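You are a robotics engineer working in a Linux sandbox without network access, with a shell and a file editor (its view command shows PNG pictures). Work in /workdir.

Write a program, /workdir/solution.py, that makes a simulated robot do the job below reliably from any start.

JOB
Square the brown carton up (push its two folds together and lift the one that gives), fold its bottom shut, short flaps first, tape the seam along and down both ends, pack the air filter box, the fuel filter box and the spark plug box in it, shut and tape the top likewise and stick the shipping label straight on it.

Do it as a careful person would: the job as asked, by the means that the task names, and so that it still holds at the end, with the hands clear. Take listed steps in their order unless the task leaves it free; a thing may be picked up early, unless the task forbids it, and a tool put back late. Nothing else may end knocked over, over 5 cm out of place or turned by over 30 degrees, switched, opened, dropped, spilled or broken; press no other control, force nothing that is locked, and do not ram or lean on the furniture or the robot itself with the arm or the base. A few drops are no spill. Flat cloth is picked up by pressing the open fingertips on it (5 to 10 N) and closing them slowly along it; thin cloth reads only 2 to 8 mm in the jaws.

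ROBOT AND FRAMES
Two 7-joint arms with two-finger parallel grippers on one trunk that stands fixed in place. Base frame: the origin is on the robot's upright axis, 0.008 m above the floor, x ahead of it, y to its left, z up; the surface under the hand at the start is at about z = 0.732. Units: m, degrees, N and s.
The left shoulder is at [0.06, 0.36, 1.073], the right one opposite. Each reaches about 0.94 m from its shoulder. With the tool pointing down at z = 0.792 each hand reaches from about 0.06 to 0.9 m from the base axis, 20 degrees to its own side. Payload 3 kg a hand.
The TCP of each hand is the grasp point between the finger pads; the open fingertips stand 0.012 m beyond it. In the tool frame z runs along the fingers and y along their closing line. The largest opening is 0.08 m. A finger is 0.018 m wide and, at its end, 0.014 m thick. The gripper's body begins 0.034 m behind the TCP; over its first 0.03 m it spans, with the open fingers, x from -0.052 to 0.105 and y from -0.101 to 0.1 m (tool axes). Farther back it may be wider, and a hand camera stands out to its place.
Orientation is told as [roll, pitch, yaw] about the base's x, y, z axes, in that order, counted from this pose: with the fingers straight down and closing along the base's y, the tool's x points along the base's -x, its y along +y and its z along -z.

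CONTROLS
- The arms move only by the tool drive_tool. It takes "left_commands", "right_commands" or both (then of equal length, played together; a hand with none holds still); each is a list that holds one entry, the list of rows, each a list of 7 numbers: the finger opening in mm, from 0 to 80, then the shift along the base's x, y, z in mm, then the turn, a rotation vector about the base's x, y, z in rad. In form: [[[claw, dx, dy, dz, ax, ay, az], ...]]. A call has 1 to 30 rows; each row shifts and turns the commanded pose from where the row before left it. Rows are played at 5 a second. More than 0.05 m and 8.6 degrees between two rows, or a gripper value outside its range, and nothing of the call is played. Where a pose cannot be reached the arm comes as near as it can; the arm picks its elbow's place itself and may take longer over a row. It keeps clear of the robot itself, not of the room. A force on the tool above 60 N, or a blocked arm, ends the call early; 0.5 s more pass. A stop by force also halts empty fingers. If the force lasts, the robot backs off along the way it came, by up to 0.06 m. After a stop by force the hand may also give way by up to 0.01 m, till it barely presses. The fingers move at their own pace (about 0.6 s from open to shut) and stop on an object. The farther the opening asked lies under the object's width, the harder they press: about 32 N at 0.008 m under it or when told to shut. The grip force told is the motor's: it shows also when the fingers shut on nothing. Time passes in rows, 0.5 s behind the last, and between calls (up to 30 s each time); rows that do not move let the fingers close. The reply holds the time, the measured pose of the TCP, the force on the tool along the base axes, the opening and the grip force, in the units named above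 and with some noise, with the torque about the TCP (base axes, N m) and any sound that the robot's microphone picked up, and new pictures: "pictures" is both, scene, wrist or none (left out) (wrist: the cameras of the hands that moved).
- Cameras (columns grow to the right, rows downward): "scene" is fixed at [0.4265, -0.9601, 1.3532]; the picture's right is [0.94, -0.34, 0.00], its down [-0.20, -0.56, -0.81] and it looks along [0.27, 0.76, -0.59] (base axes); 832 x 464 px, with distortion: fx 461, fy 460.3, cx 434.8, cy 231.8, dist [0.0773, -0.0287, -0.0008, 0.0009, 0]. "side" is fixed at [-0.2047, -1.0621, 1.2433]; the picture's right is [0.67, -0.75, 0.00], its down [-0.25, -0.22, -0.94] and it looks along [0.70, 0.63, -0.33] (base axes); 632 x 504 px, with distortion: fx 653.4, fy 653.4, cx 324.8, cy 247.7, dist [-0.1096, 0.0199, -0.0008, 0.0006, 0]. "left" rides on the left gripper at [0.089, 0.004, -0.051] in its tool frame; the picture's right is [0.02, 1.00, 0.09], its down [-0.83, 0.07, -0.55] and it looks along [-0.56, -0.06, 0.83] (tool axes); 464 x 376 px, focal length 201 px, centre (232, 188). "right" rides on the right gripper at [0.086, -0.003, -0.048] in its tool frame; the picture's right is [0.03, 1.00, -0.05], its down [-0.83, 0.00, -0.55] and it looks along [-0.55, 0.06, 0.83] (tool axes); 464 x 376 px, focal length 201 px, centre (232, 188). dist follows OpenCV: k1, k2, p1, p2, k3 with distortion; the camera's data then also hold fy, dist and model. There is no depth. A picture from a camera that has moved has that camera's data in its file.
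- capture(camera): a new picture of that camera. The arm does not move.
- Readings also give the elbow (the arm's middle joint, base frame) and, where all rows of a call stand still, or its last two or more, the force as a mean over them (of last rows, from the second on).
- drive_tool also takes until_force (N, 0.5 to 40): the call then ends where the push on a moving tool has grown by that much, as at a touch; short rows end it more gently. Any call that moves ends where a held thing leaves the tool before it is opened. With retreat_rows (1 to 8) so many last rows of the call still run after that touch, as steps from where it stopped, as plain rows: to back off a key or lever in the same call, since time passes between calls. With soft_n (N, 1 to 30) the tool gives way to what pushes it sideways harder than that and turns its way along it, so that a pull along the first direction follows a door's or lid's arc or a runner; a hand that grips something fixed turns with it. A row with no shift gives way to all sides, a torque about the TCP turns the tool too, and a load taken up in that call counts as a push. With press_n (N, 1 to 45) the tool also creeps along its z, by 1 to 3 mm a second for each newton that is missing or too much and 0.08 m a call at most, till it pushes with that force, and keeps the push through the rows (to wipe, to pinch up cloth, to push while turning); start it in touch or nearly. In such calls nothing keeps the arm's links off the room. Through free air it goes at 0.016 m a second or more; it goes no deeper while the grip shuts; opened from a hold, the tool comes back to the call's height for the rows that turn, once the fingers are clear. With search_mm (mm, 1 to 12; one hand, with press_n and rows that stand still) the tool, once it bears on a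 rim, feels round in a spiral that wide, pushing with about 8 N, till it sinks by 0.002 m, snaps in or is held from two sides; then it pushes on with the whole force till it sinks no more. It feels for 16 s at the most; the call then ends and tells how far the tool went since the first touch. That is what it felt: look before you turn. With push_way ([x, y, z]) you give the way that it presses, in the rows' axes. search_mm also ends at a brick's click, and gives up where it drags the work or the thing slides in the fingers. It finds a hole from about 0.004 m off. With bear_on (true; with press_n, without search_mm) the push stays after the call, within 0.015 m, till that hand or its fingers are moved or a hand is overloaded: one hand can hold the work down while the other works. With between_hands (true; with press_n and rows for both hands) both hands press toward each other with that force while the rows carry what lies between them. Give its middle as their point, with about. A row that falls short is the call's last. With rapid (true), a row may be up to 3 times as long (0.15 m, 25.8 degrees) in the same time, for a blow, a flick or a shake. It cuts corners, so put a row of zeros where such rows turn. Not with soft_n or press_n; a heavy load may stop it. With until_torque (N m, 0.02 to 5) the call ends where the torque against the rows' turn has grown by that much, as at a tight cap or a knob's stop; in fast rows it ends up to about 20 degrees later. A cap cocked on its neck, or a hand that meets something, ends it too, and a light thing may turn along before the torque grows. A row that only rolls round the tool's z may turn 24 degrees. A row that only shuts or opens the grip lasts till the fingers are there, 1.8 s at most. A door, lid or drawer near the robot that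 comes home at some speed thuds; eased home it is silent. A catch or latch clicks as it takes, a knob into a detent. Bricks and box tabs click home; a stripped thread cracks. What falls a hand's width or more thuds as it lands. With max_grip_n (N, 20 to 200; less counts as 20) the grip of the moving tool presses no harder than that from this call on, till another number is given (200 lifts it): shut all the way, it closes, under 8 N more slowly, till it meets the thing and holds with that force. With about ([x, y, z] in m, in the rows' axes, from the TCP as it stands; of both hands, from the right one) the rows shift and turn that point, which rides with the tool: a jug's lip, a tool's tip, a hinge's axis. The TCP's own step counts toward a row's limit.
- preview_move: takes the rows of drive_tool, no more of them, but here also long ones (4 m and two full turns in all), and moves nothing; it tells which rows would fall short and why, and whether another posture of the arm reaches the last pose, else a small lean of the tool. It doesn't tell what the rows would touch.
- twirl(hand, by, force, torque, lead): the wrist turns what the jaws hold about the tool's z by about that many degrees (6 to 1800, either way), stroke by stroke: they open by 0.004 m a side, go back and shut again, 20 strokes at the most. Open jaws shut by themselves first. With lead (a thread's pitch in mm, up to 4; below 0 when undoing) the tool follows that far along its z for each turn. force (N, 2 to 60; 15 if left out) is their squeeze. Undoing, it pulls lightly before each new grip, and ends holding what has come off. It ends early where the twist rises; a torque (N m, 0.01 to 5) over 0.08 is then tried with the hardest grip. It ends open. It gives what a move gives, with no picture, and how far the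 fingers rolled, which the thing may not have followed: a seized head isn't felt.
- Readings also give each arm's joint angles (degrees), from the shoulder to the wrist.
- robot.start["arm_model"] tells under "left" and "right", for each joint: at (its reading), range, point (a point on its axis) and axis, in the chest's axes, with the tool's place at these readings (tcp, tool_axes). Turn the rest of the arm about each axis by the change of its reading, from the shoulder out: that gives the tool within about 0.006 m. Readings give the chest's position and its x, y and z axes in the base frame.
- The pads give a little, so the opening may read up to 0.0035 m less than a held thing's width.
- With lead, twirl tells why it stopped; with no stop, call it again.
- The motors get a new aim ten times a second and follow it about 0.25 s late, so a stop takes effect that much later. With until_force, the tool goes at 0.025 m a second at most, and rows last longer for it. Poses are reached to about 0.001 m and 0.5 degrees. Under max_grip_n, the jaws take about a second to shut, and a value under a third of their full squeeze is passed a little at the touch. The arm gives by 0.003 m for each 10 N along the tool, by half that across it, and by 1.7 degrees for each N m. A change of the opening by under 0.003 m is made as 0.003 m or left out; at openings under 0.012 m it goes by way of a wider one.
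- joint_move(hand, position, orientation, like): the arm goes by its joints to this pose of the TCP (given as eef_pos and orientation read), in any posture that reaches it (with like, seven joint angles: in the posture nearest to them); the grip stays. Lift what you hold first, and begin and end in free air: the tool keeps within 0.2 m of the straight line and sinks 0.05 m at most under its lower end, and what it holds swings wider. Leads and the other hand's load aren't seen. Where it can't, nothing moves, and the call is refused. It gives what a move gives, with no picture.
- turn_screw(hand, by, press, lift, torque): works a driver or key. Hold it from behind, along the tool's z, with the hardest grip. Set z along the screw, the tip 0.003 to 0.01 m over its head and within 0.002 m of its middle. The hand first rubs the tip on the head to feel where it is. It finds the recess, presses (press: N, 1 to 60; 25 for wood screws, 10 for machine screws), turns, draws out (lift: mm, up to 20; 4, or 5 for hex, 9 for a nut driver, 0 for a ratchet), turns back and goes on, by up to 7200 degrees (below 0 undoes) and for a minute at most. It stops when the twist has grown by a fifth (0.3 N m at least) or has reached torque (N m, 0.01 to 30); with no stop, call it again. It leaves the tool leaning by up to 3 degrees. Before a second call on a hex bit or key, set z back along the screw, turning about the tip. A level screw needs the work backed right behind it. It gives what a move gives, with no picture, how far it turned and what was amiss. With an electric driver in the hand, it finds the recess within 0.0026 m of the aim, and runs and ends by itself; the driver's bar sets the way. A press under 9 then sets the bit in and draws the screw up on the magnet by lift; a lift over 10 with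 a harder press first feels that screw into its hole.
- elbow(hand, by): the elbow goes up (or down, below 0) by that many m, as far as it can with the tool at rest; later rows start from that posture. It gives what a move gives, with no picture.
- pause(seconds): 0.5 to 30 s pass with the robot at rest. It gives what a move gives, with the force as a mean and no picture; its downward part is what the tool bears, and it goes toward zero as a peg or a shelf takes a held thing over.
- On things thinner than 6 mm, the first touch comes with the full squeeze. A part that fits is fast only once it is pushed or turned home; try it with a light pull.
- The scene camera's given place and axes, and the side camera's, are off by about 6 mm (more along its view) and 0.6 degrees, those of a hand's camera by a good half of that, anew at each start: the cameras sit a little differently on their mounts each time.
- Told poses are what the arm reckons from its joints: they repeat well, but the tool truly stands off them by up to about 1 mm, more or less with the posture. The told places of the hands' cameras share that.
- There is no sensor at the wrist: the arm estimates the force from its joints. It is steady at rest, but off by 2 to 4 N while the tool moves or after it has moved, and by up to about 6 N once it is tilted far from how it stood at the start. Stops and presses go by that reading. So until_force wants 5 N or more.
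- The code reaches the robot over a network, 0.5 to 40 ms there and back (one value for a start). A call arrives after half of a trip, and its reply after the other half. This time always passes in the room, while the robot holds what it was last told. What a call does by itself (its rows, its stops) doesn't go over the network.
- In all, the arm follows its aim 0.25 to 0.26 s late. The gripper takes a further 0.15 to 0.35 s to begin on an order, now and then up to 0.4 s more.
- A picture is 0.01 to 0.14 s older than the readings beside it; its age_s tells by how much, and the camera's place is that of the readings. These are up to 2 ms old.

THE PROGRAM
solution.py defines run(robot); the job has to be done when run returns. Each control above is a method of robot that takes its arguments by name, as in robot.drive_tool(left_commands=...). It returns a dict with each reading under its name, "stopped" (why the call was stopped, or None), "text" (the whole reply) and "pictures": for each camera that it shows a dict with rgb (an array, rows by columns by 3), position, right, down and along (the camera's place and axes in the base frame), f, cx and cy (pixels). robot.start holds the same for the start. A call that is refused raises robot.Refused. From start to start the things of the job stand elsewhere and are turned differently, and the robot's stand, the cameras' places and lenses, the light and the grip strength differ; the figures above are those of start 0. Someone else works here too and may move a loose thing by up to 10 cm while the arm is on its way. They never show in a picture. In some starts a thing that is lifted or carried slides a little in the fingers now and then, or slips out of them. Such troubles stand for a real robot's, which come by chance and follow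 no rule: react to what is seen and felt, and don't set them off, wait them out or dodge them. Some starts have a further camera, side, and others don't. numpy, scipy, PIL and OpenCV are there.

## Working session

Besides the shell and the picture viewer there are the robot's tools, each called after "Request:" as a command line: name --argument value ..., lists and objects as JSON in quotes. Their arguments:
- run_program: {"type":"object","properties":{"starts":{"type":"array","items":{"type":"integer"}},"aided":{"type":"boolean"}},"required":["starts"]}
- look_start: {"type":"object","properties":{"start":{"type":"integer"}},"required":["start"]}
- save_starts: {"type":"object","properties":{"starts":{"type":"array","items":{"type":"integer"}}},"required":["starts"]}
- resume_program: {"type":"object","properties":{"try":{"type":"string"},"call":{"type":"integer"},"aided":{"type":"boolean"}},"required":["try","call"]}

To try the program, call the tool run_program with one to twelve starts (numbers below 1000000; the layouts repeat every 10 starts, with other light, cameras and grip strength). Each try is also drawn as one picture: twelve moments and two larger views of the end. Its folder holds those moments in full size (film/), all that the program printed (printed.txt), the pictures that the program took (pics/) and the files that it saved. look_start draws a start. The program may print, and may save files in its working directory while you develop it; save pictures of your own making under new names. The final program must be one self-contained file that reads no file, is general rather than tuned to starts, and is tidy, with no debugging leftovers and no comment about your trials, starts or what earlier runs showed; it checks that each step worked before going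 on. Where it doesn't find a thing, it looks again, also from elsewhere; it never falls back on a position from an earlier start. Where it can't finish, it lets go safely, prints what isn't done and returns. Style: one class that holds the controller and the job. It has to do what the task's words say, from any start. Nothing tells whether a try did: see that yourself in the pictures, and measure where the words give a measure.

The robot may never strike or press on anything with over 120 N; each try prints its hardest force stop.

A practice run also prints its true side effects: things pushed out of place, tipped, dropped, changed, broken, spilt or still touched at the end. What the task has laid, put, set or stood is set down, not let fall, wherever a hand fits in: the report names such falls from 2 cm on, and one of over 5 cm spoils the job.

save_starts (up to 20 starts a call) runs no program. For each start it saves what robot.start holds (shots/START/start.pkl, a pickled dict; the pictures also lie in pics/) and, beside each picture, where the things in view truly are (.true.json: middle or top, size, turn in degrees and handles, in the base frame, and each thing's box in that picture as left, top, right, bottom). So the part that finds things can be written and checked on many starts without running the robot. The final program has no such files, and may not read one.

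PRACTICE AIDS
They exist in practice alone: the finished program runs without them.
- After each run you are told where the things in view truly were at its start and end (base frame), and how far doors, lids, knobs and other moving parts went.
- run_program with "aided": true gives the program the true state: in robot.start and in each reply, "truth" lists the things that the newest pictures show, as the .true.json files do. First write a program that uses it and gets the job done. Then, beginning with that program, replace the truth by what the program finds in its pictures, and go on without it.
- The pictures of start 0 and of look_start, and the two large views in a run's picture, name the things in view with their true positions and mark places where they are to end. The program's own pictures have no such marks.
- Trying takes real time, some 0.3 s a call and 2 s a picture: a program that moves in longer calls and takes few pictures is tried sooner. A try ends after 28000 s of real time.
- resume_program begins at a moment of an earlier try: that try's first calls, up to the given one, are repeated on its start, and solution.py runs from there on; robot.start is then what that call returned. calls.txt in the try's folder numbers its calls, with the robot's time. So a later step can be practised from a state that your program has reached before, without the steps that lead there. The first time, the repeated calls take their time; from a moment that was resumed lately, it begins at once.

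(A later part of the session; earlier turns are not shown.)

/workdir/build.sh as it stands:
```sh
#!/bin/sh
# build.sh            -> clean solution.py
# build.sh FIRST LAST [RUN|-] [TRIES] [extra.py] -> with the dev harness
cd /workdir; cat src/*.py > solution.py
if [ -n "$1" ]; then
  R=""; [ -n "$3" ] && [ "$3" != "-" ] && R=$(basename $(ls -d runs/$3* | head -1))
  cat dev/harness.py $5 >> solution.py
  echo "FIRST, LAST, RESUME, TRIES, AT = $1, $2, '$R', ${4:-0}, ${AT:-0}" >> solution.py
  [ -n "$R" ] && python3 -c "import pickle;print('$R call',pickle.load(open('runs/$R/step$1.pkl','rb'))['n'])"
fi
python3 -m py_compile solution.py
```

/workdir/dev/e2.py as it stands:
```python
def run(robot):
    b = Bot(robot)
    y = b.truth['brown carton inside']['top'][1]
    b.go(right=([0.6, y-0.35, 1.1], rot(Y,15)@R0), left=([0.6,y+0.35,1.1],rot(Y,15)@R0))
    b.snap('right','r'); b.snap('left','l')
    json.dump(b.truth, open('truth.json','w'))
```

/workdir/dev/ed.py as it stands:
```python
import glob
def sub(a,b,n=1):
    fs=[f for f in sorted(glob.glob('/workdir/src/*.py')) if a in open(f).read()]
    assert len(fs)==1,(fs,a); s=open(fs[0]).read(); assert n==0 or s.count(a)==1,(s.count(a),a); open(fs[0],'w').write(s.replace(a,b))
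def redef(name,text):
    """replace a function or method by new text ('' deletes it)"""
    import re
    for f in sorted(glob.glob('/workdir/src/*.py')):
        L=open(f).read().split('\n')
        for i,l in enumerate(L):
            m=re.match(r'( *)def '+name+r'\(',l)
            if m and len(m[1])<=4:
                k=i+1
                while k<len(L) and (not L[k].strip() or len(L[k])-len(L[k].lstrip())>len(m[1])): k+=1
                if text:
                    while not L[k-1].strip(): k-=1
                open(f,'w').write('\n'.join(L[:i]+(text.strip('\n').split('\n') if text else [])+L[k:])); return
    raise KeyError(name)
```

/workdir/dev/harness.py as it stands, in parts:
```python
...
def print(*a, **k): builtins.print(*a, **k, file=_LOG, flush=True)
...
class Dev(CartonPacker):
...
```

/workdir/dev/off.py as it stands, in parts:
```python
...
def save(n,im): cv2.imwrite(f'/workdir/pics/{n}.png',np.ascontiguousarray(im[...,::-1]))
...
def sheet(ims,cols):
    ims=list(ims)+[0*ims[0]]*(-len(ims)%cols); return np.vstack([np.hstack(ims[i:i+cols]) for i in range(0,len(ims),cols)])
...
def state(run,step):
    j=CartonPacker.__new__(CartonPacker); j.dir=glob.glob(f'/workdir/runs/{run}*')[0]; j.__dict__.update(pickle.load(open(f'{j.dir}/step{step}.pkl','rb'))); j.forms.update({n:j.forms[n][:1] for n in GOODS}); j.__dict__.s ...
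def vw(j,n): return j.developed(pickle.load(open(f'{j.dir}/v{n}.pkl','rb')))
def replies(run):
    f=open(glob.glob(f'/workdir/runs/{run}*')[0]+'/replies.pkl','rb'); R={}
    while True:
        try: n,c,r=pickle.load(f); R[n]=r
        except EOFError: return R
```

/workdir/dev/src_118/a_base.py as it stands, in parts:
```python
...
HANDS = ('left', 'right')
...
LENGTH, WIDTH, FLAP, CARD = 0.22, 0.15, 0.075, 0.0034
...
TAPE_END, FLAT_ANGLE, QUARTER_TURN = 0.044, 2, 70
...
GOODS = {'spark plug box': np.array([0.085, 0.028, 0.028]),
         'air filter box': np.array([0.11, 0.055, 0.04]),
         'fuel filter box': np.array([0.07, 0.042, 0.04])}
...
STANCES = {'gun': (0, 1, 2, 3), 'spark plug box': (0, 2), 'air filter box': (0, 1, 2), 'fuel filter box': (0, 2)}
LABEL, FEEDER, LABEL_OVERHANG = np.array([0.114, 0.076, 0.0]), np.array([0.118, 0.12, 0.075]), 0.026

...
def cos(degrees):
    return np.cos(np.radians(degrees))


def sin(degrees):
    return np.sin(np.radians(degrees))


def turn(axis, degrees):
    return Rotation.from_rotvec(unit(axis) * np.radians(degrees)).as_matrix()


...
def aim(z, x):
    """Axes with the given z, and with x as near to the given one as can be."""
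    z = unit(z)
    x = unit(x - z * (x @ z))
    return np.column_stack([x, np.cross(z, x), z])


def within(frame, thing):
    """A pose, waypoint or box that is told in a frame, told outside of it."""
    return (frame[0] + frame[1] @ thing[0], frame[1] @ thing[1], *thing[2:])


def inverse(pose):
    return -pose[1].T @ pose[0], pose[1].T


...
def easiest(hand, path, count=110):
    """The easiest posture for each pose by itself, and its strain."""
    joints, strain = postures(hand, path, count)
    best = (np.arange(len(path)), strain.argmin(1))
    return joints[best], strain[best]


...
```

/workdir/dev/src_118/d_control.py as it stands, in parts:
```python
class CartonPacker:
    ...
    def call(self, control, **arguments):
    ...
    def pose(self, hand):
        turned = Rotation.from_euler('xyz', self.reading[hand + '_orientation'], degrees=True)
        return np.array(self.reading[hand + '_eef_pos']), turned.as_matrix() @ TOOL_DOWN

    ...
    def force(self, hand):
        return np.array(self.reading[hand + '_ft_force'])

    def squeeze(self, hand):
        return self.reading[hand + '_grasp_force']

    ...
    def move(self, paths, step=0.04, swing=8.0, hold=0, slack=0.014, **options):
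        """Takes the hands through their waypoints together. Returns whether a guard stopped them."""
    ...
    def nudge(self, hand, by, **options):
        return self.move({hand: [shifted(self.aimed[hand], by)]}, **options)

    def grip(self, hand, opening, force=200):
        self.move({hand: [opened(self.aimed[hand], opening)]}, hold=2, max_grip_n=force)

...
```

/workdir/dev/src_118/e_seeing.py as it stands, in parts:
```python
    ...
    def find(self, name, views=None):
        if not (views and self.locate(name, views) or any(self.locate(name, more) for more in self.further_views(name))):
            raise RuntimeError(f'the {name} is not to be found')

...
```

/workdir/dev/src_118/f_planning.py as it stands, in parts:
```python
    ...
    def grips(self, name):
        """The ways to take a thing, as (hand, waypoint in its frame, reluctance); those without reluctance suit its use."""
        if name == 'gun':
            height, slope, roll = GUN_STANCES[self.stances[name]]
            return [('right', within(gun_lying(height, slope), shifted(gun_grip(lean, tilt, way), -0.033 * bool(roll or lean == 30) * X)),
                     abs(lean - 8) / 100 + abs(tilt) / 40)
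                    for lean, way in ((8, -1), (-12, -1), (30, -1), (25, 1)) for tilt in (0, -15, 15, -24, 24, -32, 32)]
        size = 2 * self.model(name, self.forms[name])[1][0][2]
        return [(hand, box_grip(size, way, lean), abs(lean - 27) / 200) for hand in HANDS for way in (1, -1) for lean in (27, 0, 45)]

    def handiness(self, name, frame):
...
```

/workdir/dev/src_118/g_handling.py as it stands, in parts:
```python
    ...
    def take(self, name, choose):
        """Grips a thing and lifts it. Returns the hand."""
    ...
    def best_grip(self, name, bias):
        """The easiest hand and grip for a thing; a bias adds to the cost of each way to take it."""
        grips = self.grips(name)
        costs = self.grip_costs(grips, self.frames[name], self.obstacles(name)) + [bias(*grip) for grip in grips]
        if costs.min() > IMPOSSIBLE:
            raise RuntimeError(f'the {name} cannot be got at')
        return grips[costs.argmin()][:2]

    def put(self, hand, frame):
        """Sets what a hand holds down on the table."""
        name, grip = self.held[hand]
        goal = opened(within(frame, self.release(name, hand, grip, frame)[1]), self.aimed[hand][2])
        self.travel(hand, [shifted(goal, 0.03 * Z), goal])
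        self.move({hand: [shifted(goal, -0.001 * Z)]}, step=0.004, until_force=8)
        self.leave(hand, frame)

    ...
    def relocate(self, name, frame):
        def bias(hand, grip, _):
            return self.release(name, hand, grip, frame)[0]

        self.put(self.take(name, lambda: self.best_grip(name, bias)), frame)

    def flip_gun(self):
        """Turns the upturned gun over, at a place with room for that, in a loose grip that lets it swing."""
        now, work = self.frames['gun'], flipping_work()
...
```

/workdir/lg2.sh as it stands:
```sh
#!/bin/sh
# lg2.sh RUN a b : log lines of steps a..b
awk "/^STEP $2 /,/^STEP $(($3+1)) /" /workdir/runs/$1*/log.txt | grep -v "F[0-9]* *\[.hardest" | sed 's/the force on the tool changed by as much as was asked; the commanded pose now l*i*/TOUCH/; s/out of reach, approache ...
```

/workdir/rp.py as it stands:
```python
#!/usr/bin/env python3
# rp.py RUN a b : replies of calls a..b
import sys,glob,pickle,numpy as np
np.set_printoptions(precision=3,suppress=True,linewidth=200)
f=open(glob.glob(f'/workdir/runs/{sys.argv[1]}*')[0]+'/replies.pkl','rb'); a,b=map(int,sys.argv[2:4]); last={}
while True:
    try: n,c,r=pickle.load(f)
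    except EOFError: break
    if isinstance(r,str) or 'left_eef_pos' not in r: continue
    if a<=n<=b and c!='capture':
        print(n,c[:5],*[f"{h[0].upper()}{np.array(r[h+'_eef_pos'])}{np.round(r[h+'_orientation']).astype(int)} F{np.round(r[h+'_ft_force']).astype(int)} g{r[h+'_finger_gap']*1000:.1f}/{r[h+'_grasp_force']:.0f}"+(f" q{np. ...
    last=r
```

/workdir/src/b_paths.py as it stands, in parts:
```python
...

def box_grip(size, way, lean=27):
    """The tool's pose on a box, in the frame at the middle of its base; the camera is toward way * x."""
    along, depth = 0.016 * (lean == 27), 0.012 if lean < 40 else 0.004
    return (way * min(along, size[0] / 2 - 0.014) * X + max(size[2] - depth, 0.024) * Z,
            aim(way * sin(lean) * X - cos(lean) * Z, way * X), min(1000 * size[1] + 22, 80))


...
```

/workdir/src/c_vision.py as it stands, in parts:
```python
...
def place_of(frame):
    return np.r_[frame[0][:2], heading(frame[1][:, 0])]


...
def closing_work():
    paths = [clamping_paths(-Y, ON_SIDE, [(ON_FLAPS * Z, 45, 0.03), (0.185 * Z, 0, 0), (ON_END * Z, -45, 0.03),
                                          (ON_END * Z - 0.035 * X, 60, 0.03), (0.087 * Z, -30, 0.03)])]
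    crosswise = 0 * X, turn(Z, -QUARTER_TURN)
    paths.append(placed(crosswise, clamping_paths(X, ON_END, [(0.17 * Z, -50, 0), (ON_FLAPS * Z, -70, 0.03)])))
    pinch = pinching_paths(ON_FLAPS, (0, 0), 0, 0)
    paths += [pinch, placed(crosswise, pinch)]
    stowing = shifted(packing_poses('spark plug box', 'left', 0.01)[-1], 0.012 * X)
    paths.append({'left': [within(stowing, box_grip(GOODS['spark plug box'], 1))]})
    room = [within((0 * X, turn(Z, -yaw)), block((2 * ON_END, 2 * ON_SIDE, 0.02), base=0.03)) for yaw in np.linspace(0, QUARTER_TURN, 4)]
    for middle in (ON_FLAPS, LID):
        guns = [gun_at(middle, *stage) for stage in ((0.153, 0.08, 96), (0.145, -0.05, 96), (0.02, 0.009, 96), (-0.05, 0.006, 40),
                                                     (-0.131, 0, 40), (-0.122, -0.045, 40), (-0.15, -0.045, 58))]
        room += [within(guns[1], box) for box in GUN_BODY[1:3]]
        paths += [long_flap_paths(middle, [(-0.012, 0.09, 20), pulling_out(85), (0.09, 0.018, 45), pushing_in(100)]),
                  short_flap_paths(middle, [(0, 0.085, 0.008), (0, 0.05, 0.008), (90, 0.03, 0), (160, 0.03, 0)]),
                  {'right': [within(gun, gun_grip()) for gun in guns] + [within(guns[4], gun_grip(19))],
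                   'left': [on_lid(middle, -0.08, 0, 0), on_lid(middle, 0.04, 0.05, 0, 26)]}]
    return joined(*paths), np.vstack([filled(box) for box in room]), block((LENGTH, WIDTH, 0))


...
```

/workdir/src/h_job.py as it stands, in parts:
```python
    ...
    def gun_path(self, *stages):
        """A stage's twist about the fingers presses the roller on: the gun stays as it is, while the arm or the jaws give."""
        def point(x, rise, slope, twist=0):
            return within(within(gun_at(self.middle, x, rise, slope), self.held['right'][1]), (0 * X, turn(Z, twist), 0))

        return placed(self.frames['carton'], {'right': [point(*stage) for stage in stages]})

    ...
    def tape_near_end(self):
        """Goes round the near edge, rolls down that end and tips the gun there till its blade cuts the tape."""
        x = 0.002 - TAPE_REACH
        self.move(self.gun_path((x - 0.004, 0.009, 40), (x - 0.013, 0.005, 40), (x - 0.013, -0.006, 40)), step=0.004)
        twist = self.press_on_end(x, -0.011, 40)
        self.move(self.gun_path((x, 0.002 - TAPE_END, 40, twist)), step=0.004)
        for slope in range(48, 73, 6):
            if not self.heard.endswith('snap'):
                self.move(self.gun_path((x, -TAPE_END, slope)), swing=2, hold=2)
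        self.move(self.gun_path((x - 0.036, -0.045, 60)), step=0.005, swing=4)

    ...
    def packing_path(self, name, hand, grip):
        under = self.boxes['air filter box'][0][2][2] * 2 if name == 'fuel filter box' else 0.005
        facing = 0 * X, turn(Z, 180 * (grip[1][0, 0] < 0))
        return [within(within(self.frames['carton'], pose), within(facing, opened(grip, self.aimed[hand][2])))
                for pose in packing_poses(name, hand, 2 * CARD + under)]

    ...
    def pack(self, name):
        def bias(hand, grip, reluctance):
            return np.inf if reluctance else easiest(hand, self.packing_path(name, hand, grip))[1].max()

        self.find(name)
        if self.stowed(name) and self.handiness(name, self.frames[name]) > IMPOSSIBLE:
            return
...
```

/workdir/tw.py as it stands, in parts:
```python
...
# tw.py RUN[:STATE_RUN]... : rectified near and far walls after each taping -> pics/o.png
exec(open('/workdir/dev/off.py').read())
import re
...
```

View /workdir/pics/o2.png

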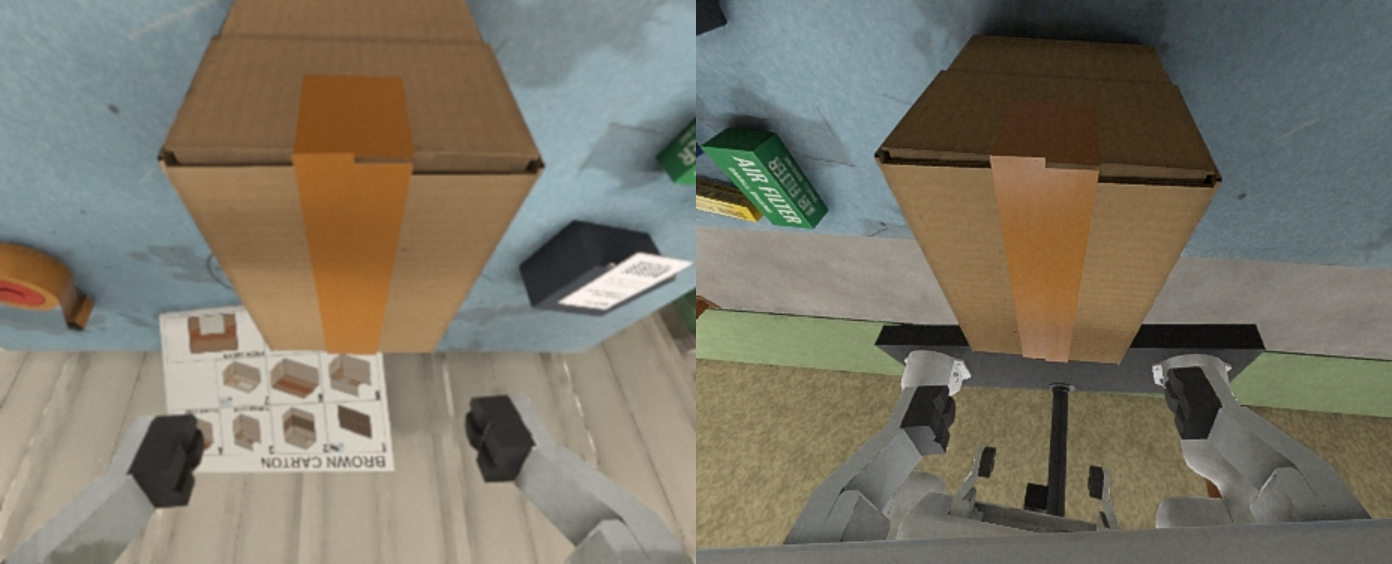

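```bash
cd /workdir && python3 - <<'E'
exec(open('/workdir/dev/ed.py').read())
sub("self.move(self.gun_path((x, 0.002 - TAPE_END, 40, twist)), step=0.004)","self.move(self.gun_path((x, 0.004 - TAPE_END, 40, twist)), step=0.004)")
sub("self.move(self.gun_path((x, -TAPE_END, slope)), swing=2, hold=2)","self.move(self.gun_path((x, 0.003 - TAPE_END, slope)), swing=2, hold=2)")
E
W=200 ./lg2.sh 118_start115 13 13; ./rp.py 118_start115 541 556 q | cut -c1-200; grep -il "let fall\|dropped" runs/*/*.txt | head; ls runs/118_start115 | grep -v pkl
```

```text
STEP 13 packing the air filter box (call 532, t 1086, cpu 42)
 [536] air fi v[534, 536] [1.0] [ 0.589 0.334 -66.106] [1.05] true at [ 0.3 0.6 20.5] yaw 0.1 scale 1.064 tilt 0
 [539] air fi v[539] [1.0] [ 0.589 0.334 -66.233] [1.05] true at [ 0.8 0.8 20.5] yaw 0.2 scale 1.064 tilt 0
 [553] drive_tool F2 stopped in row 24 (left hand): the held thing left the tool; the commanded pose is now the measured one []
pack: it slipped out of the fingers
 [560] air fi v[558, 560] [0.24, 0.63, 0.21] [ 0.424 0.427 104.046] [1.05] true at [-542. -120.1 24.5] yaw -38.0 scale 1.064 tilt 0
 [562] air fi v[562] [0.0] NOT FOUND
 [566] air fi v[564, 566] [0.01] NOT FOUND
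 [572] air fi v[569, 572] [0.0, 0.98, 0.52, 0.61] [ 0.67 -0.07 66.14] [1.05] true at [ 0.9 -1.6 17.7] yaw -0.1 scale 1.064 tilt 0
pack: the air filter box cannot be got at
RuntimeError: the air filter box cannot be got at
541 drive L[0.582 0.349 0.771][  0  27 -66] F[0 1 2] g80.0/0 q[ 13  34  -6 120 -28  45 -36] R[ 0.45 -0.42  1.04][0 0 0] F[-1 -1  0] g80.0/0 q[ -8 -25  -1 149  -1  56  -8] 
543 drive L[0.582 0.349 0.771][  0  27 -66] F[0 1 2] g64.0/0 q[ 13  34  -6 120 -28  45 -36] 
544 drive L[0.582 0.349 0.771][  0  27 -66] F[0 0 2] g59.0/0 q[ 13  34  -6 120 -28  45 -36] 
545 drive L[0.582 0.349 0.771][  0  27 -66] F[0 0 2] g64.0/0 q[ 13  34  -6 120 -28  45 -36] 
546 drive L[0.582 0.349 0.771][  0  27 -66] F[ 0 -1  3] g58.2/1 q[ 13  34  -6 120 -28  45 -36] 
547 drive L[0.582 0.349 0.771][  0  27 -66] F[ 0 -1  3] g64.2/0 q[ 13  34  -6 120 -28  45 -36] 
548 drive L[0.583 0.349 0.771][  0  27 -66] F[ 1 -1  2] g58.0/2 q[ 13  34  -6 120 -28  45 -36] 
549 drive L[0.583 0.349 0.771][  0  27 -66] F[1 0 2] g63.8/0 q[ 13  34  -6 120 -28  45 -36] 
550 drive L[0.583 0.349 0.771][  0  27 -66] F[2 0 2] g57.8/3 q[ 13  34  -6 120 -28  45 -36] 
551 drive L[0.582 0.349 0.796][  0  27 -66] F[ 0  1 -2] g57.8/2 q[ 13  30  -6 120 -27  48 -37] 
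552 drive L[0.583 0.349 0.98 ][  0  27 -66] F[ 0  1 -2] g58.1/3 q[ 13  10  -4 119 -24  68 -46] 
553 drive L[ 0.668 -0.031  0.952][ 0 27 76] F[ 1  2 -1] g56.9/0 q[27 35  0 89 32 54 85] stopped in row 24 (left hand): the held thing left
554 drive L[ 0.672 -0.013  1.007][ 0 27 76] F[ 1  1 -2] g56.9/0 q[26 31  0 88 31 60 86] 
555 drive R[ 0.45  -0.421  1.1  ][0 0 0] F[ 1  0 -2] g80.0/0 q[ -7 -28  -1 143  -1  66  -8] 
556 joint L[0.604 0.115 0.999][ -4 -18 -61] F[1 0 0] g56.9/0 q[ 18   8   4 123  22  39 -56] 
runs/105_start35/log.txt
runs/106_start35/log.txt
runs/107_start38/log.txt
runs/108_start38/log.txt
calls.txt
film
film.png
log.txt
pics
printed.txt
solution.py
```

```bash
cd /workdir && for d in runs/09[6-9]* runs/1*; do awk -v d=$d '/^STEP/{s=$2; if(!f)f=s+0.1} /left the tool/{o=o" ["s"]"$1} /slipped out/{o=o" S"s} /slid in/{o=o" slid"s} END{if(o||s>=14&&f<12)print d,int(f)"-"s,o}' $d/log.txt 2>/dev/null; done; cat runs/118_start115/printed.txt | head
```

```text
runs/097_start20 0-22 
runs/097_start32 0-22  S1
runs/097_start33 0-14  S13 [13][373] [13][394] S13 [14][462] S14
runs/097_start36 0-22 
runs/098_start33 14-14  [14][462] S14
runs/099_start33 14-17  [14][462] S14
runs/100_start31 0-22 
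runs/100_start35 0-9  [9][254] S9
runs/100_start38 0-22  [1][69] S1
runs/100_start39 0-9  slid9 slid9 slid9 slid9 slid9 slid9 slid9 slid9 slid9 slid9 slid9 slid9 slid9 slid9 slid9 slid9
runs/105_start35 9-9  [9][291] S9
runs/109_start100 0-22 
runs/109_start101 0-22  [12][374] S12
runs/109_start102 0-1  [1][91] S1 [1][110] S1
runs/109_start103 0-22 
runs/109_start104 0-22 
runs/109_start106 0-22 
runs/109_start108 0-22 
runs/109_start109 0-14  [12][429] S12
runs/111_start101 0-22  [9][309] S9
runs/111_start102 0-22 
runs/111_start105 0-22 
runs/111_start106 0-22 
runs/111_start107 0-17  slid9 slid17 slid17 slid17 [17][654] slid17 slid17 slid17 slid17 slid17 slid17 slid17 slid17 slid17 slid17 slid17 slid17 slid17 [17][1012] S17 S17 [17][1079] S17 S17 S17
runs/111_start109 0-22  slid17 slid17 slid17 slid17 slid17 slid17 [17][669] S17
runs/114_start107 0-17  [17][578] S17
runs/114_start111 0-19 
runs/114_start112 0-22 
runs/114_start113 0-22 
runs/114_start115 0-9  [9][449] S9
runs/114_start118 0-19  [17][553] S17
runs/114_start119 0-22  [17][550] S17 [17][574] S17
runs/118_start110 0-17 
runs/118_start114 0-17 
runs/118_start115 0-13  [9][355] [13][553] S13
```

```bash
cd /workdir && python3 - <<'E'
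exec(open('/workdir/dev/off.py').read())
j=state('118_start115',13)
print(place_of(j.frames['carton']),j.table)
R=replies('118_start115')
for n in (539,558,569,572):
  for t in R[n]['truth']:
    if 'box' in t['name'] or t['name']=='brown carton inside': print(n,t)
save('o2',sheet([cv2.resize(vw(j,n)['rgb'],None,fx=1.5,fy=1.5) for n in (569,572)],2))
E
W=200 ./lg2.sh 118_start115 11 12
```

```text
[  0.672  -0.015 -13.985] 0.7404999999999999
539 {'name': 'air filter box', 'centre': [0.59, 0.334, 0.761], 'size': [0.117, 0.058, 0.042], 'yaw': 114.0, 'tilt': 0, 'foot_top_z': [0.74, 0.782]}
539 {'name': 'brown carton inside', 'top': [0.678, -0.014, 0.748], 'size': [0.208, 0.138], 'yaw': 166.0}
539 {'name': 'fuel filter box', 'centre': [0.707, 0.337, 0.761], 'size': [0.074, 0.045, 0.042], 'yaw': 167.0, 'tilt': 0, 'foot_top_z': [0.74, 0.782]}
539 {'name': 'spark plug box', 'centre': [0.616, 0.001, 0.762], 'size': [0.09, 0.03, 0.03], 'yaw': -103.0, 'tilt': 0, 'foot_top_z': [0.747, 0.777]}
558 {'name': 'air filter box', 'centre': [0.672, -0.07, 0.765], 'size': [0.117, 0.058, 0.042], 'yaw': -114.0, 'tilt': 0, 'foot_top_z': [0.743, 0.786]}
558 {'name': 'brown carton inside', 'top': [0.677, -0.059, 0.748], 'size': [0.208, 0.138], 'yaw': 160.0}
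558 {'name': 'fuel filter box', 'centre': [0.707, 0.337, 0.761], 'size': [0.074, 0.045, 0.042], 'yaw': 167.0, 'tilt': 0, 'foot_top_z': [0.74, 0.782]}
558 {'name': 'spark plug box', 'centre': [0.617, -0.038, 0.762], 'size': [0.09, 0.03, 0.03], 'yaw': -109.0, 'tilt': 0, 'foot_top_z': [0.747, 0.777]}
569 {'name': 'air filter box', 'centre': [0.672, -0.07, 0.765], 'size': [0.117, 0.058, 0.042], 'yaw': -114.0, 'tilt': 0, 'foot_top_z': [0.743, 0.786]}
569 {'name': 'brown carton inside', 'top': [0.677, -0.059, 0.748], 'size': [0.208, 0.138], 'yaw': 160.0}
569 {'name': 'fuel filter box', 'centre': [0.707, 0.337, 0.761], 'size': [0.074, 0.045, 0.042], 'yaw': 167.0, 'tilt': 0, 'foot_top_z': [0.74, 0.782]}
569 {'name': 'spark plug box', 'centre': [0.617, -0.038, 0.762], 'size': [0.09, 0.03, 0.03], 'yaw': -109.0, 'tilt': 0, 'foot_top_z': [0.747, 0.777]}
572 {'name': 'air filter box', 'centre': [0.672, -0.07, 0.765], 'size': [0.117, 0.058, 0.042], 'yaw': -114.0, 'tilt': 0, 'foot_top_z': [0.743, 0.786]}
572 {'name': 'brown carton inside', 'top': [0.677, -0.059, 0.748], 'size': [0.208, 0.138], 'yaw': 160.0}
572 {'name': 'fuel filter box', 'centre': [0.707, 0.337, 0.761], 'size': [0.074, 0.045, 0.042], 'yaw': 167.0, 'tilt': 0, 'foot_top_z': [0.74, 0.782]}
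572 {'name': 'spark plug box', 'centre': [0.617, -0.038, 0.762], 'size': [0.09, 0.03, 0.03], 'yaw': -109.0, 'tilt': 0, 'foot_top_z': [0.747, 0.777]}
STEP 11 opening its top (call 490, t 987, cpu 40)
 [495] confirm 0.92 1
 [502] carton v[500, 502] [0.91] [ 0.672 -0.013 -13.76 ] [ 92.3 -51.3 -0.6 -49.3 -0.4] true th 87.7 at [-0.1 0.2 51.6] yaw -0.2 tilt 0.0 flaps [-51, 0, -51, 0]
STEP 12 packing the spark plug box (call 502, t 1027, cpu 41)
 [506] spark v[504, 506] [0.85] [ 0.755 0.263 -142.911] [1.05] true at [-0.1 -0.4 14.5] yaw -0.1 scale 1.059 tilt 0
 [508] spark v[508] [1.0] [ 0.755 0.262 -142.788] [1.05] true at [-0.7 -1.1 14.5] yaw -0.2 scale 1.059 tilt 0
 [522] carton v[522] [0.94] [ 0.672 -0.015 -13.985] [ 92.2 -55.3 -1.1 -49.3 -1.1] true th 87.7 at [ 0. 1.8 51.6] yaw 0.0 tilt 0.0 flaps [-51, 0, -51, 0]
 [524] release spa 29.4 gap 29.4 F 4.1
 [528] spark v[528] [0.75, 0.82, 0.41] [ 0.626 -0.002 -97.642] [1.05] true at [ 1.2 0.5 14.7] yaw -1.4 scale 1.059 tilt 0
 [532] spark v[532] [0.82] [ 0.616 0.002 -102.81 ] [1.05] true at [ 0.8 0.3 14.7] yaw -0.2 scale 1.059 tilt 0
STEP 13 packing the air filter box (call 532, t 1086, cpu 42)
```

View /workdir/pics/o2.png

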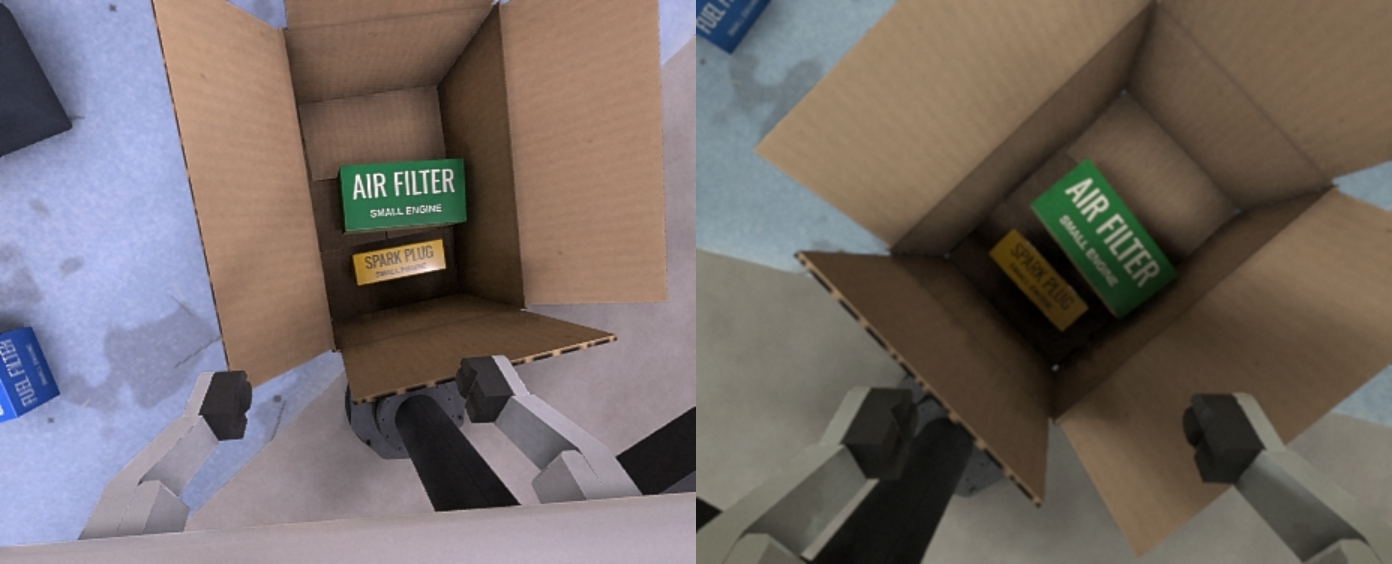

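```bash
cd /workdir && cat > dev/x7.py <<'E'
def trial(self):
    for name in ('air filter box', 'fuel filter box', 'spark plug box'):
        self.find(name); home = self.frames[name]
        hand = self.take(name, lambda: self.best_grip(name, lambda h, g, r: np.inf if r else 0))
        def tell(tag):
            F = self.force(hand); s = self.squeeze(hand)
            t = [t for t in self.call('capture', camera=hand)['truth'] if t['name'] == name][0]
            f = within(self.pose(hand), inverse(self.held[hand][1]))
            print(name[:3], tag, ((t['centre'] - f[0]) @ f[1] * 1000).round(), t['tilt'], t['foot_top_z'], 'F', s, F)
        tell('lift')
        self.nudge(hand, 0.03 * Z); self.call('pause', seconds=10); tell('10s')
        self.nudge(hand, 0.12 * Z); self.nudge(hand, -0.12 * Z); tell('updown')
        self.put(hand, home)
Dev.steps = lambda self: [('x', lambda: trial(self))] * 23
E
./build.sh 9 9 118_start115 1 dev/x7.py
```

```text
118_start115 call 301
```

Request:
resume_program --try "118_start115" --call 301 --aided true

```text
start 115: the program ran to its end; ended at 776 s after 94 calls; force stops 0; side effects: none; picture: runs/121_start115/film.png
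truly, at the start (base frame, m): brown carton middle [0.7, -0.16, 0.742], turned -59.0 degrees; air filter box middle [0.595, 0.088, 0.761], turned 113.0 degrees; brown carton inside top [0.662, -0.183, 0.818], turned -59.0 degrees; fuel filter box middle [0.834, 0.032, 0.761], turned 166.0 degrees; spark plug box middle [0.685, 0.201, 0.755], turned -113.0 degrees; shipping label middle [0.905, 0.225, 0.815], turned -95.0 degrees; brown carton left bottom flap middle [0.609, -0.174, 0.748], turned to 0.0 degrees (shut 90.0, open 0.0); brown carton front bottom flap middle [0.624, -0.206, 0.742], turned to 0.0 degrees (shut 90.0, open 0.0); brown carton back bottom flap middle [0.701, -0.335, 0.751], turned to 0.0 degrees (shut 90.0, open 0.0); brown carton left wall middle [0.682, -0.13, 0.748], turned to 2.0 degrees (shut 90.0, open 0.0); brown carton right bottom flap middle [0.723, -0.363, 0.744], turned to -0.0 degrees (shut 90.0, open 0.0); brown carton back wall middle [0.777, -0.289, 0.751], turned to 178.0 degrees (shut 90.0, open 0.0); brown carton right wall middle [0.796, -0.319, 0.744], turned to 2.0 degrees (shut 90.0, open 0.0); brown carton left top flap middle [0.755, -0.087, 0.748], turned to 0.0 degrees (shut 90.0, open 0.0); brown carton front top flap middle [0.776, -0.115, 0.742], turned to 0.0 degrees (shut 90.0, open 0.0); brown carton back top flap middle [0.854, -0.243, 0.751], turned to 0.0 degrees (shut 90.0, open 0.0)
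truly, at the end (base frame, m): brown carton middle [0.657, -0.092, 0.866], turned -11.0 degrees; air filter box middle [0.59, 0.333, 0.761], turned 114.0 degrees; brown carton inside top [0.672, -0.016, 0.911], turned -11.0 degrees; fuel filter box middle [0.707, 0.337, 0.761], turned 167.0 degrees; spark plug box middle [0.756, 0.264, 0.755], turned -142.0 degrees; shipping label middle [0.905, 0.225, 0.815], turned -95.0 degrees; brown carton back bottom flap middle [0.686, 0.028, 0.94], turned to 53.3 degrees (shut 90.0, open 0.0); brown carton back wall middle [0.692, 0.058, 0.866], turned to 92.3 degrees (shut 90.0, open 0.0); brown carton left bottom flap middle [0.602, -0.004, 0.911], turned to 93.7 degrees (shut 90.0, open 0.0); brown carton right bottom flap middle [0.747, -0.029, 0.913], turned to 89.9 degrees (shut 90.0, open 0.0); brown carton front bottom flap middle [0.663, -0.061, 0.94], turned to 53.3 degrees (shut 90.0, open 0.0); label feeder middle [0.931, 0.222, 0.777], turned -95.0 degrees; brown carton left wall middle [0.565, 0.004, 0.866], turned to 87.7 degrees (shut 90.0, open 0.0); brown carton back top flap middle [0.692, 0.058, 0.777], turned to 1.1 degrees (shut 90.0, open 0.0); brown carton right wall middle [0.785, -0.038, 0.866], turned to 87.7 degrees (shut 90.0, open 0.0); brown carton left top flap middle [0.565, 0.004, 0.781], turned to -0.0 degrees (shut 90.0, open 0.0)
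truly, parts that move: brown carton left bottom flap turns from 90 (shut) to 0 (open) degrees: 0 at the start, 0 to 154 on the way, 93.7 at the end; brown carton front bottom flap turns from 90 (shut) to 0 (open) degrees: 0 at the start, -88 to 90.4 on the way, 53.3 at the end; brown carton back bottom flap turns from 90 (shut) to 0 (open) degrees: 0 at the start, -88.2 to 90.3 on the way, 53.3 at the end; brown carton left wall turns from 90 (shut) to 0 (open) degrees: 2 at the start, 2 to 135 on the way, 87.7 at the end; brown carton right bottom flap turns from 90 (shut) to 0 (open) degrees: -0 at the start, -0 to 148 on the way, 89.9 at the end; brown carton back wall turns from 90 (shut) to 0 (open) degrees: 178 at the start, 45 to 178 on the way, 92.3 at the end; brown carton right wall turns from 90 (shut) to 0 (open) degrees: 2 at the start, 2 to 135 on the way, 87.7 at the end; brown carton left top flap turns from 90 (shut) to 0 (open) degrees: 0 at the start, 0 to 0 on the way, -0 at the end
```

```bash
cd /workdir && grep -v " v\[" runs/121_start115/log.txt | cut -c1-150
```

```text
STEP 9 x (call 301, t 636, cpu 1)
air lift [-2.  1.  9.] 14 [0.74, 0.809] F 1.8 [ 1.7  0.9 -1.6]
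air 10s [-6. -0.  5.] 23 [0.758, 0.842] F 3.2 [ 0.7  1.8 -1.2]
air updown [-6. -0.  4.] 23 [0.757, 0.842] F 2.5 [ 0.2  1.4 -0.2]
  [329] release air 57.9 gap 57.8 F 2.4
   [336] joint_move was refused: it found no way there; nothing moved
fue lift [ 1.  0. 21.] 0 [0.765, 0.808] F 3.9 [ 0.7  1.4 -2.6]
fue 10s [ 0.  0. 20.] 0 [0.795, 0.838] F 3.7 [ 1.   2.  -1.2]
fue updown [ 1.  0. 21.] 0 [0.795, 0.837] F 3.7 [ 0.4  1.3 -0.3]
  [359] release fue 44.1 gap 43.9 F 3.9
spa lift [-1.  0. 14.] 0 [0.765, 0.794] F 4.3 [ 1.2  2.7 -1.9]
spa 10s [-1.  0. 14.] 0 [0.795, 0.824] F 4.6 [ 0.6  1.9 -1.9]
spa updown [-1.  0. 14.] 0 [0.795, 0.825] F 4.4 [ 1.   1.1 -1.3]
  [391] release spa 29.4 gap 29.4 F 3.9
END (call 394, t 776, cpu 2)
```

```bash
cd /workdir && python3 - <<'E'
exec(open('/workdir/dev/ed.py').read())
redef('box_grip','''def box_grip(size, way, lean=PACKING_LEAN, along=0):
    """The tool's pose on a box, in the frame at the middle of its base; the camera is toward way * x.

    It is as near to the middle as the room in the carton allows, lest the box swing in the fingers.
    """
    along, depth = max(along, size[0] / 2 + PACKING_OFFSET - WIDTH / 2 + 0.006), 0.012 if lean < 40 else 0.004
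    return (way * along * X + max(size[2] - depth, 0.024) * Z,
            aim(way * sin(lean) * X - cos(lean) * Z, way * X), min(1000 * size[1] + 22, 80))
''')
sub("LABEL, FEEDER, LABEL_OVERHANG =","PACKING_LEAN, PACKING_OFFSET = 27, 0.015  # so leaning, and so far off the middle, a hand fits into the carton\nLABEL, FEEDER, LABEL_OVERHANG =")
sub("""        return [(hand, box_grip(size, way, lean), abs(lean - 27) / 200) for hand in HANDS for way in (1, -1) for lean in (27, 0, 45)]
""","""        return [(hand, box_grip(size, way, lean, along), reluctance) for hand in HANDS for way in (1, -1)
                for lean, along, reluctance in ((PACKING_LEAN, 0, 0), (PACKING_LEAN, min(PACKING_OFFSET, size[0] / 5), 1), (0, 0, 0.13), (45, 0, 0.09))]
""")
sub("""        facing = 0 * X, turn(Z, 180 * (grip[1][0, 0] < 0))
""","""        facing = (PACKING_OFFSET - abs(grip[0][0])) * X, turn(Z, 180 * (grip[1][0, 0] < 0))
""")
sub("""        def bias(hand, grip, reluctance):
            return np.inf if reluctance else easiest(hand, self.packing_path(name, hand, grip))[1].max()

        self.find(name)
""","""        def bias(hand, grip, _):
            fits = abs(grip[1][2, 2] + cos(PACKING_LEAN)) < 0.01
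            return easiest(hand, self.packing_path(name, hand, grip))[1].max() if fits else np.inf

        self.find('carton')
        self.find(name)
""")
sub("""    paths.append({'left': [within(stowing, box_grip(GOODS['spark plug box'], 1))]})""","""    paths.append({'left': [within(stowing, box_grip(GOODS['spark plug box'], 1, along=PACKING_OFFSET))]})""")
E
./build.sh; W=220 ./lg2.sh 114_start111 0 4 | grep -v "confirm" | grep -i "step\|feed\|OOR\|reach\|drag\|:" | cut -c1-200; W=220 ./lg2.sh 114_start111 18 19 | head -20;  W=220 ./lg2.sh 114_start118 18 19 | head -20
```

```text
STEP 0 finding the things (call 0, t 0, cpu 0)
 [8] feeder v[2, 4, 6, 8] [0.64] [ 0.923 -0.118 -7.452] [] true at [-4.9 -5.2 78.9] yaw 0.5
 [35] feeder v[29, 31, 33, 35] [0.97] [ 0.917 -0.122 -7.093] [] true at [ 0.5 -0.1 74.5] yaw 0.1
STEP 1 making room (call 35, t 79, cpu 16)
STEP 2 drawing the carton near (call 107, t 202, cpu 20)
 [107] drag car to [ 0.713 -0.2 -95.5 ]
 [118] drag car to [ 0.763 -0.216 -95.5 ]
 [126] drag car to [ 0.754 -0.207 -95.5 ]
 [134] drag car to [ 0.713 -0.204 -95.5 ]
 [142] drag car to [ 0.713 -0.202 -95.5 ]
 [149] drag car to [ 0.713 -0.202 -95.5 ]
STEP 3 checking the cameras (call 156, t 290, cpu 23)
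STEP 4 squaring the carton up (call 169, t 320, cpu 23)
 [187] drive_tool F10 ['left hand OOR: row 9 (row 9: the arm is stretched; short by 0.003 m and 0.0 degrees)']
 [188] drive_tool F11 ['left hand OOR: row 1 (row 1: the arm is stretched; short by 0.007 m and 0.0 degrees)']
square_up: the left hand fell short of its aim
STEP 5 standing it bottom up (call 222, t 418, cpu 24)
STEP 18 making way to the label (call 587, t 1265, cpu 37)
 [592] feeder v[590, 592] [0.32, 1.0] [ 0.932 -0.072 -31.436] [] true at [-0.6 0.6 74.5] yaw 0.4
STEP 19 peeling the label off (call 592, t 1276, cpu 37)
 [594] feeder v[594] [1.0] [ 0.932 -0.072 -31.03 ] [] true at [-0.3 0.7 74.5] yaw 0.0
 [597] feeder v[597] [1.0] [ 0.932 -0.072 -31.169] [] true at [-0.5 0.5 74.5] yaw 0.2
 [598] drive_tool F4 ['left hand OOR: row 4 (row 4: the arm is stretched; short by 0.012 m and 0.0 degrees)']
 [600] drive_tool F4 ['left hand OOR: row 1 (row 1: the arm is stretched; short by 0.004 m and 0.0 degrees)']
peel_label: the left hand fell short of its aim
 [606] feeder v[606] [1.0] [ 0.932 -0.072 -30.984] [] true at [-0.2 0.7 74.5] yaw -0.0
 [609] feeder v[609] [1.0] [ 0.932 -0.072 -31.077] [] true at [-0.4 0.4 74.5] yaw 0.1
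 [610] drive_tool F4 ['left hand OOR: row 4 (row 4: the arm is stretched; short by 0.012 m and 0.0 degrees)']
 [612] drive_tool F4 ['left hand OOR: row 1 (row 1: the arm is stretched; short by 0.004 m and 0.0 degrees)']
peel_label: the left hand fell short of its aim
 [614] drive_tool F4 ['the left forearm leant on something, up to 5 N']
 [618] feeder v[618] [1.0] [ 0.932 -0.072 -30.987] [] true at [-0.5 0.4 74.5] yaw -0.0
 [621] feeder v[621] [1.0] [ 0.932 -0.072 -31.135] [] true at [-0.4 0.4 74.5] yaw 0.1
 [622] drive_tool F4 ['left hand OOR: row 4 (row 4: the arm is stretched; short by 0.012 m and 0.0 degrees)']
 [624] drive_tool F4 ['left hand OOR: row 1 (row 1: the arm is stretched; short by 0.004 m and 0.0 degrees)']
peel_label: the left hand fell short of its aim
 [629] feeder v[629] [1.0] [ 0.932 -0.072 -30.955] [] true at [-0.2 0.7 74.5] yaw -0.0
STEP 18 making way to the label (call 586, t 1261, cpu 46)
 [591] feeder v[589, 591] [1.0] [ 0.905 -0.04 0.194] [] true at [-0.3 -0.2 74.9] yaw -0.2
 [597] confirm 0.69 1
 [608] carton v[604, 608] [0.92] [ 0.64 0.121 -8.997] [92.6 94.8 90. 86.3 90. ] true th 88.6 at [ 0.7 0.9 51.8] yaw 0.2 tilt 0.0 flaps [90, 91, 90, 95]
STEP 19 peeling the label off (call 608, t 1302, cpu 47)
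 [611] feeder v[611] [1.0] [ 0.906 -0.039 0.409] [] true at [-0.9 -1.1 74.9] yaw -0.4
 [615] feeder v[615] [1.0] [ 0.907 -0.039 0.176] [] true at [-1.7 -0.8 74.9] yaw -0.2
 [616] drive_tool F3 stopped in row 4 (left hand): the arm was blocked (forearm on something outside); the commanded pose is now th ['the left forearm leant on something, up to 69 N']
peel_label: the fingers met the feeder
 [617] drive_tool F3 ['the left forearm leant on something, up to 15 N']
 [622] feeder v[622] [1.0] [ 0.906 -0.04 0.364] [] true at [-0.6 -0.5 74.9] yaw -0.4
 [626] feeder v[626] [1.0] [ 0.907 -0.039 0.181] [] true at [-1.7 -1.1 74.9] yaw -0.2
 [627] drive_tool F3 stopped in row 4 (left hand): the arm was blocked (forearm on something outside); the commanded pose is now th ['the left forearm leant on something, up to 69 N']
peel_label: the fingers met the feeder
 [628] drive_tool F3 ['the left forearm leant on something, up to 14 N']
 [633] feeder v[633] [1.0] [ 0.906 -0.039 0.401] [] true at [-1. -1.3 74.9] yaw -0.4
 [637] feeder v[637] [1.0] [ 0.907 -0.039 0.178] [] true at [-1.6 -1.2 74.9] yaw -0.2
 [638] drive_tool F3 stopped in row 4 (left hand): the arm was blocked (forearm on something outside); the commanded pose is now th ['the left forearm leant on something, up to 70 N']
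peel_label: the fingers met the feeder
 [639] drive_tool F3 ['the left forearm leant on something, up to 7 N']
```

```bash
cd /workdir && python3 - <<'E'
exec(open('/workdir/dev/off.py').read())
R=replies('114_start111'); last=None
for n,r in R.items():
    if isinstance(r,dict):
        for t in r.get('truth') or ():
            if t['name']=='shipping label':
                k=(t['centre'],t['yaw'])
                if k!=last: print(n,k, 'prev seen',pn if last else None)
                last=k; pn=n
j=state('114_start111',5); print(place_of(j.work_place),place_of(j.squaring_place), j.table_edges)
E
grep "^STEP" runs/114_start111/log.txt | cut -c1-70 | tr '\n' ';'; W=150 ./lg2.sh 114_start111 2 2
```

```text
1 ([0.918, -0.122, 0.819], -97.0) prev seen None
123 ([0.921, -0.118, 0.819], -99.0) prev seen 122
131 ([0.932, -0.072, 0.819], -121.0) prev seen 130
214 ([0.932, -0.071, 0.819], -121.0) prev seen 213
[ 0.65  -0.125 -7.5  ] [  0.713  -0.2   -95.5  ] [(array([ 0.99 , -0.139,  0.   ]), np.float64(0.556)), (array([-0.139, -0.99 ,  0.   ]), np.float64(-0.32)), (array([0.139, 0.99 , 0.   ]), np.float64(-1.1320000000000001))]
STEP 0 finding the things (call 0, t 0, cpu 0);STEP 1 making room (call 35, t 79, cpu 16);STEP 2 drawing the carton near (call 107, t 202, cpu 20);STEP 3 checking the cameras (call 156, t 290, cpu 23);STEP 4 squaring the carton up (call 169, t 320, cpu 23);STEP 5 standing it bottom up (call 222, t 418, cpu 24);STEP 6 turning it lengthwise (call 239, t 454, cpu 25);STEP 7 folding the short bottom flaps (call 257, t 483, cpu 25);STEP 8 folding the long bottom flaps (call 286, t 594, cpu 26);STEP 9 taping the bottom (call 297, t 641, cpu 27);STEP 10 turning the carton over (call 362, t 768, cpu 30);STEP 11 opening its top (call 400, t 842, cpu 31);STEP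 12 packing the spark plug box (call 411, t 882, cpu 31);STEP 13 packing the air filter box (call 437, t 933, cpu 32);STEP 14 packing the fuel filter box (call 466, t 983, cpu 33);STEP 15 folding the short top flaps (call 493, t 1030, cpu 34);STEP 16 folding the long top flaps (call 511, t 1097, cpu 34);STEP 17 taping the top (call 522, t 1143, cpu 34);STEP 18 making way to the label (call 587, t 1265, cpu 37);STEP 19 peeling the label off (call 592, t 1276, cpu 37);STEP 2 drawing the carton near (call 107, t 202, cpu 20)
 [107] drag car to [ 0.713 -0.2 -95.5 ]
 [109] carton v[109] [0.86] [ 0.754 -0.374 -107.031] [2.8] true th 2.0 at [-1.2 1.1 1.9] yaw -0.4
 [118] carton v[118] [0.04, 0.96] [ 0.75 -0.308 -108.341] [2.3] true th 2.0 at [ 0. -0.1 1.9] yaw -0.4
 [118] drag car to [ 0.763 -0.216 -95.5 ]
 [120] carton v[120] [0.87] [ 0.749 -0.306 -108.46 ] [2.6] true th 2.0 at [1.7 1.4 1.7] yaw -0.3
 [126] carton v[126] [0.58, 0.85] [ 0.75 -0.261 -99.223] [2.8] true th 2.0 at [-2.1 1.7 1.8] yaw -0.4
 [126] drag car to [ 0.754 -0.207 -95.5 ]
 [128] carton v[128] [0.84] [ 0.751 -0.258 -99.363] [2.7] true th 2.0 at [1.5 1.7 1.8] yaw -0.3
 [134] carton v[134] [0.84] [ 0.75 -0.208 -95.023] [2.7] true th 2.0 at [1.9 1.4 1.8] yaw -0.2
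 [134] drag car to [ 0.713 -0.204 -95.5 ]
 [136] carton v[136] [0.99] [ 0.748 -0.211 -94.212] [2.2] true th 2.0 at [-1.1 2.6 2. ] yaw -1.1
 [142] carton v[142] [0.99] [ 0.722 -0.203 -97.174] [2.4] true th 2.0 at [-1.5 1.9 1.9] yaw -0.9
 [142] drag car to [ 0.713 -0.202 -95.5 ]
 [144] carton v[144] [0.99] [ 0.722 -0.203 -97.085] [2.1] true th 2.0 at [-1.5 2.2 1.9] yaw -1.0
 [149] carton v[149] [0.99] [ 0.722 -0.203 -97.167] [2.4] true th 2.0 at [-1.5 1.9 1.9] yaw -1.0
 [149] drag car to [ 0.713 -0.202 -95.5 ]
 [151] carton v[151] [0.98] [ 0.721 -0.203 -97.06 ] [2.2] true th 2.0 at [-1.4 2.4 1.9] yaw -1.1
 [156] carton v[156] [0.99] [ 0.722 -0.203 -97.112] [2.5] true th 2.0 at [-1.4 2.1 1.9] yaw -1.0
STEP 3 checking the cameras (call 156, t 290, cpu 23)
```

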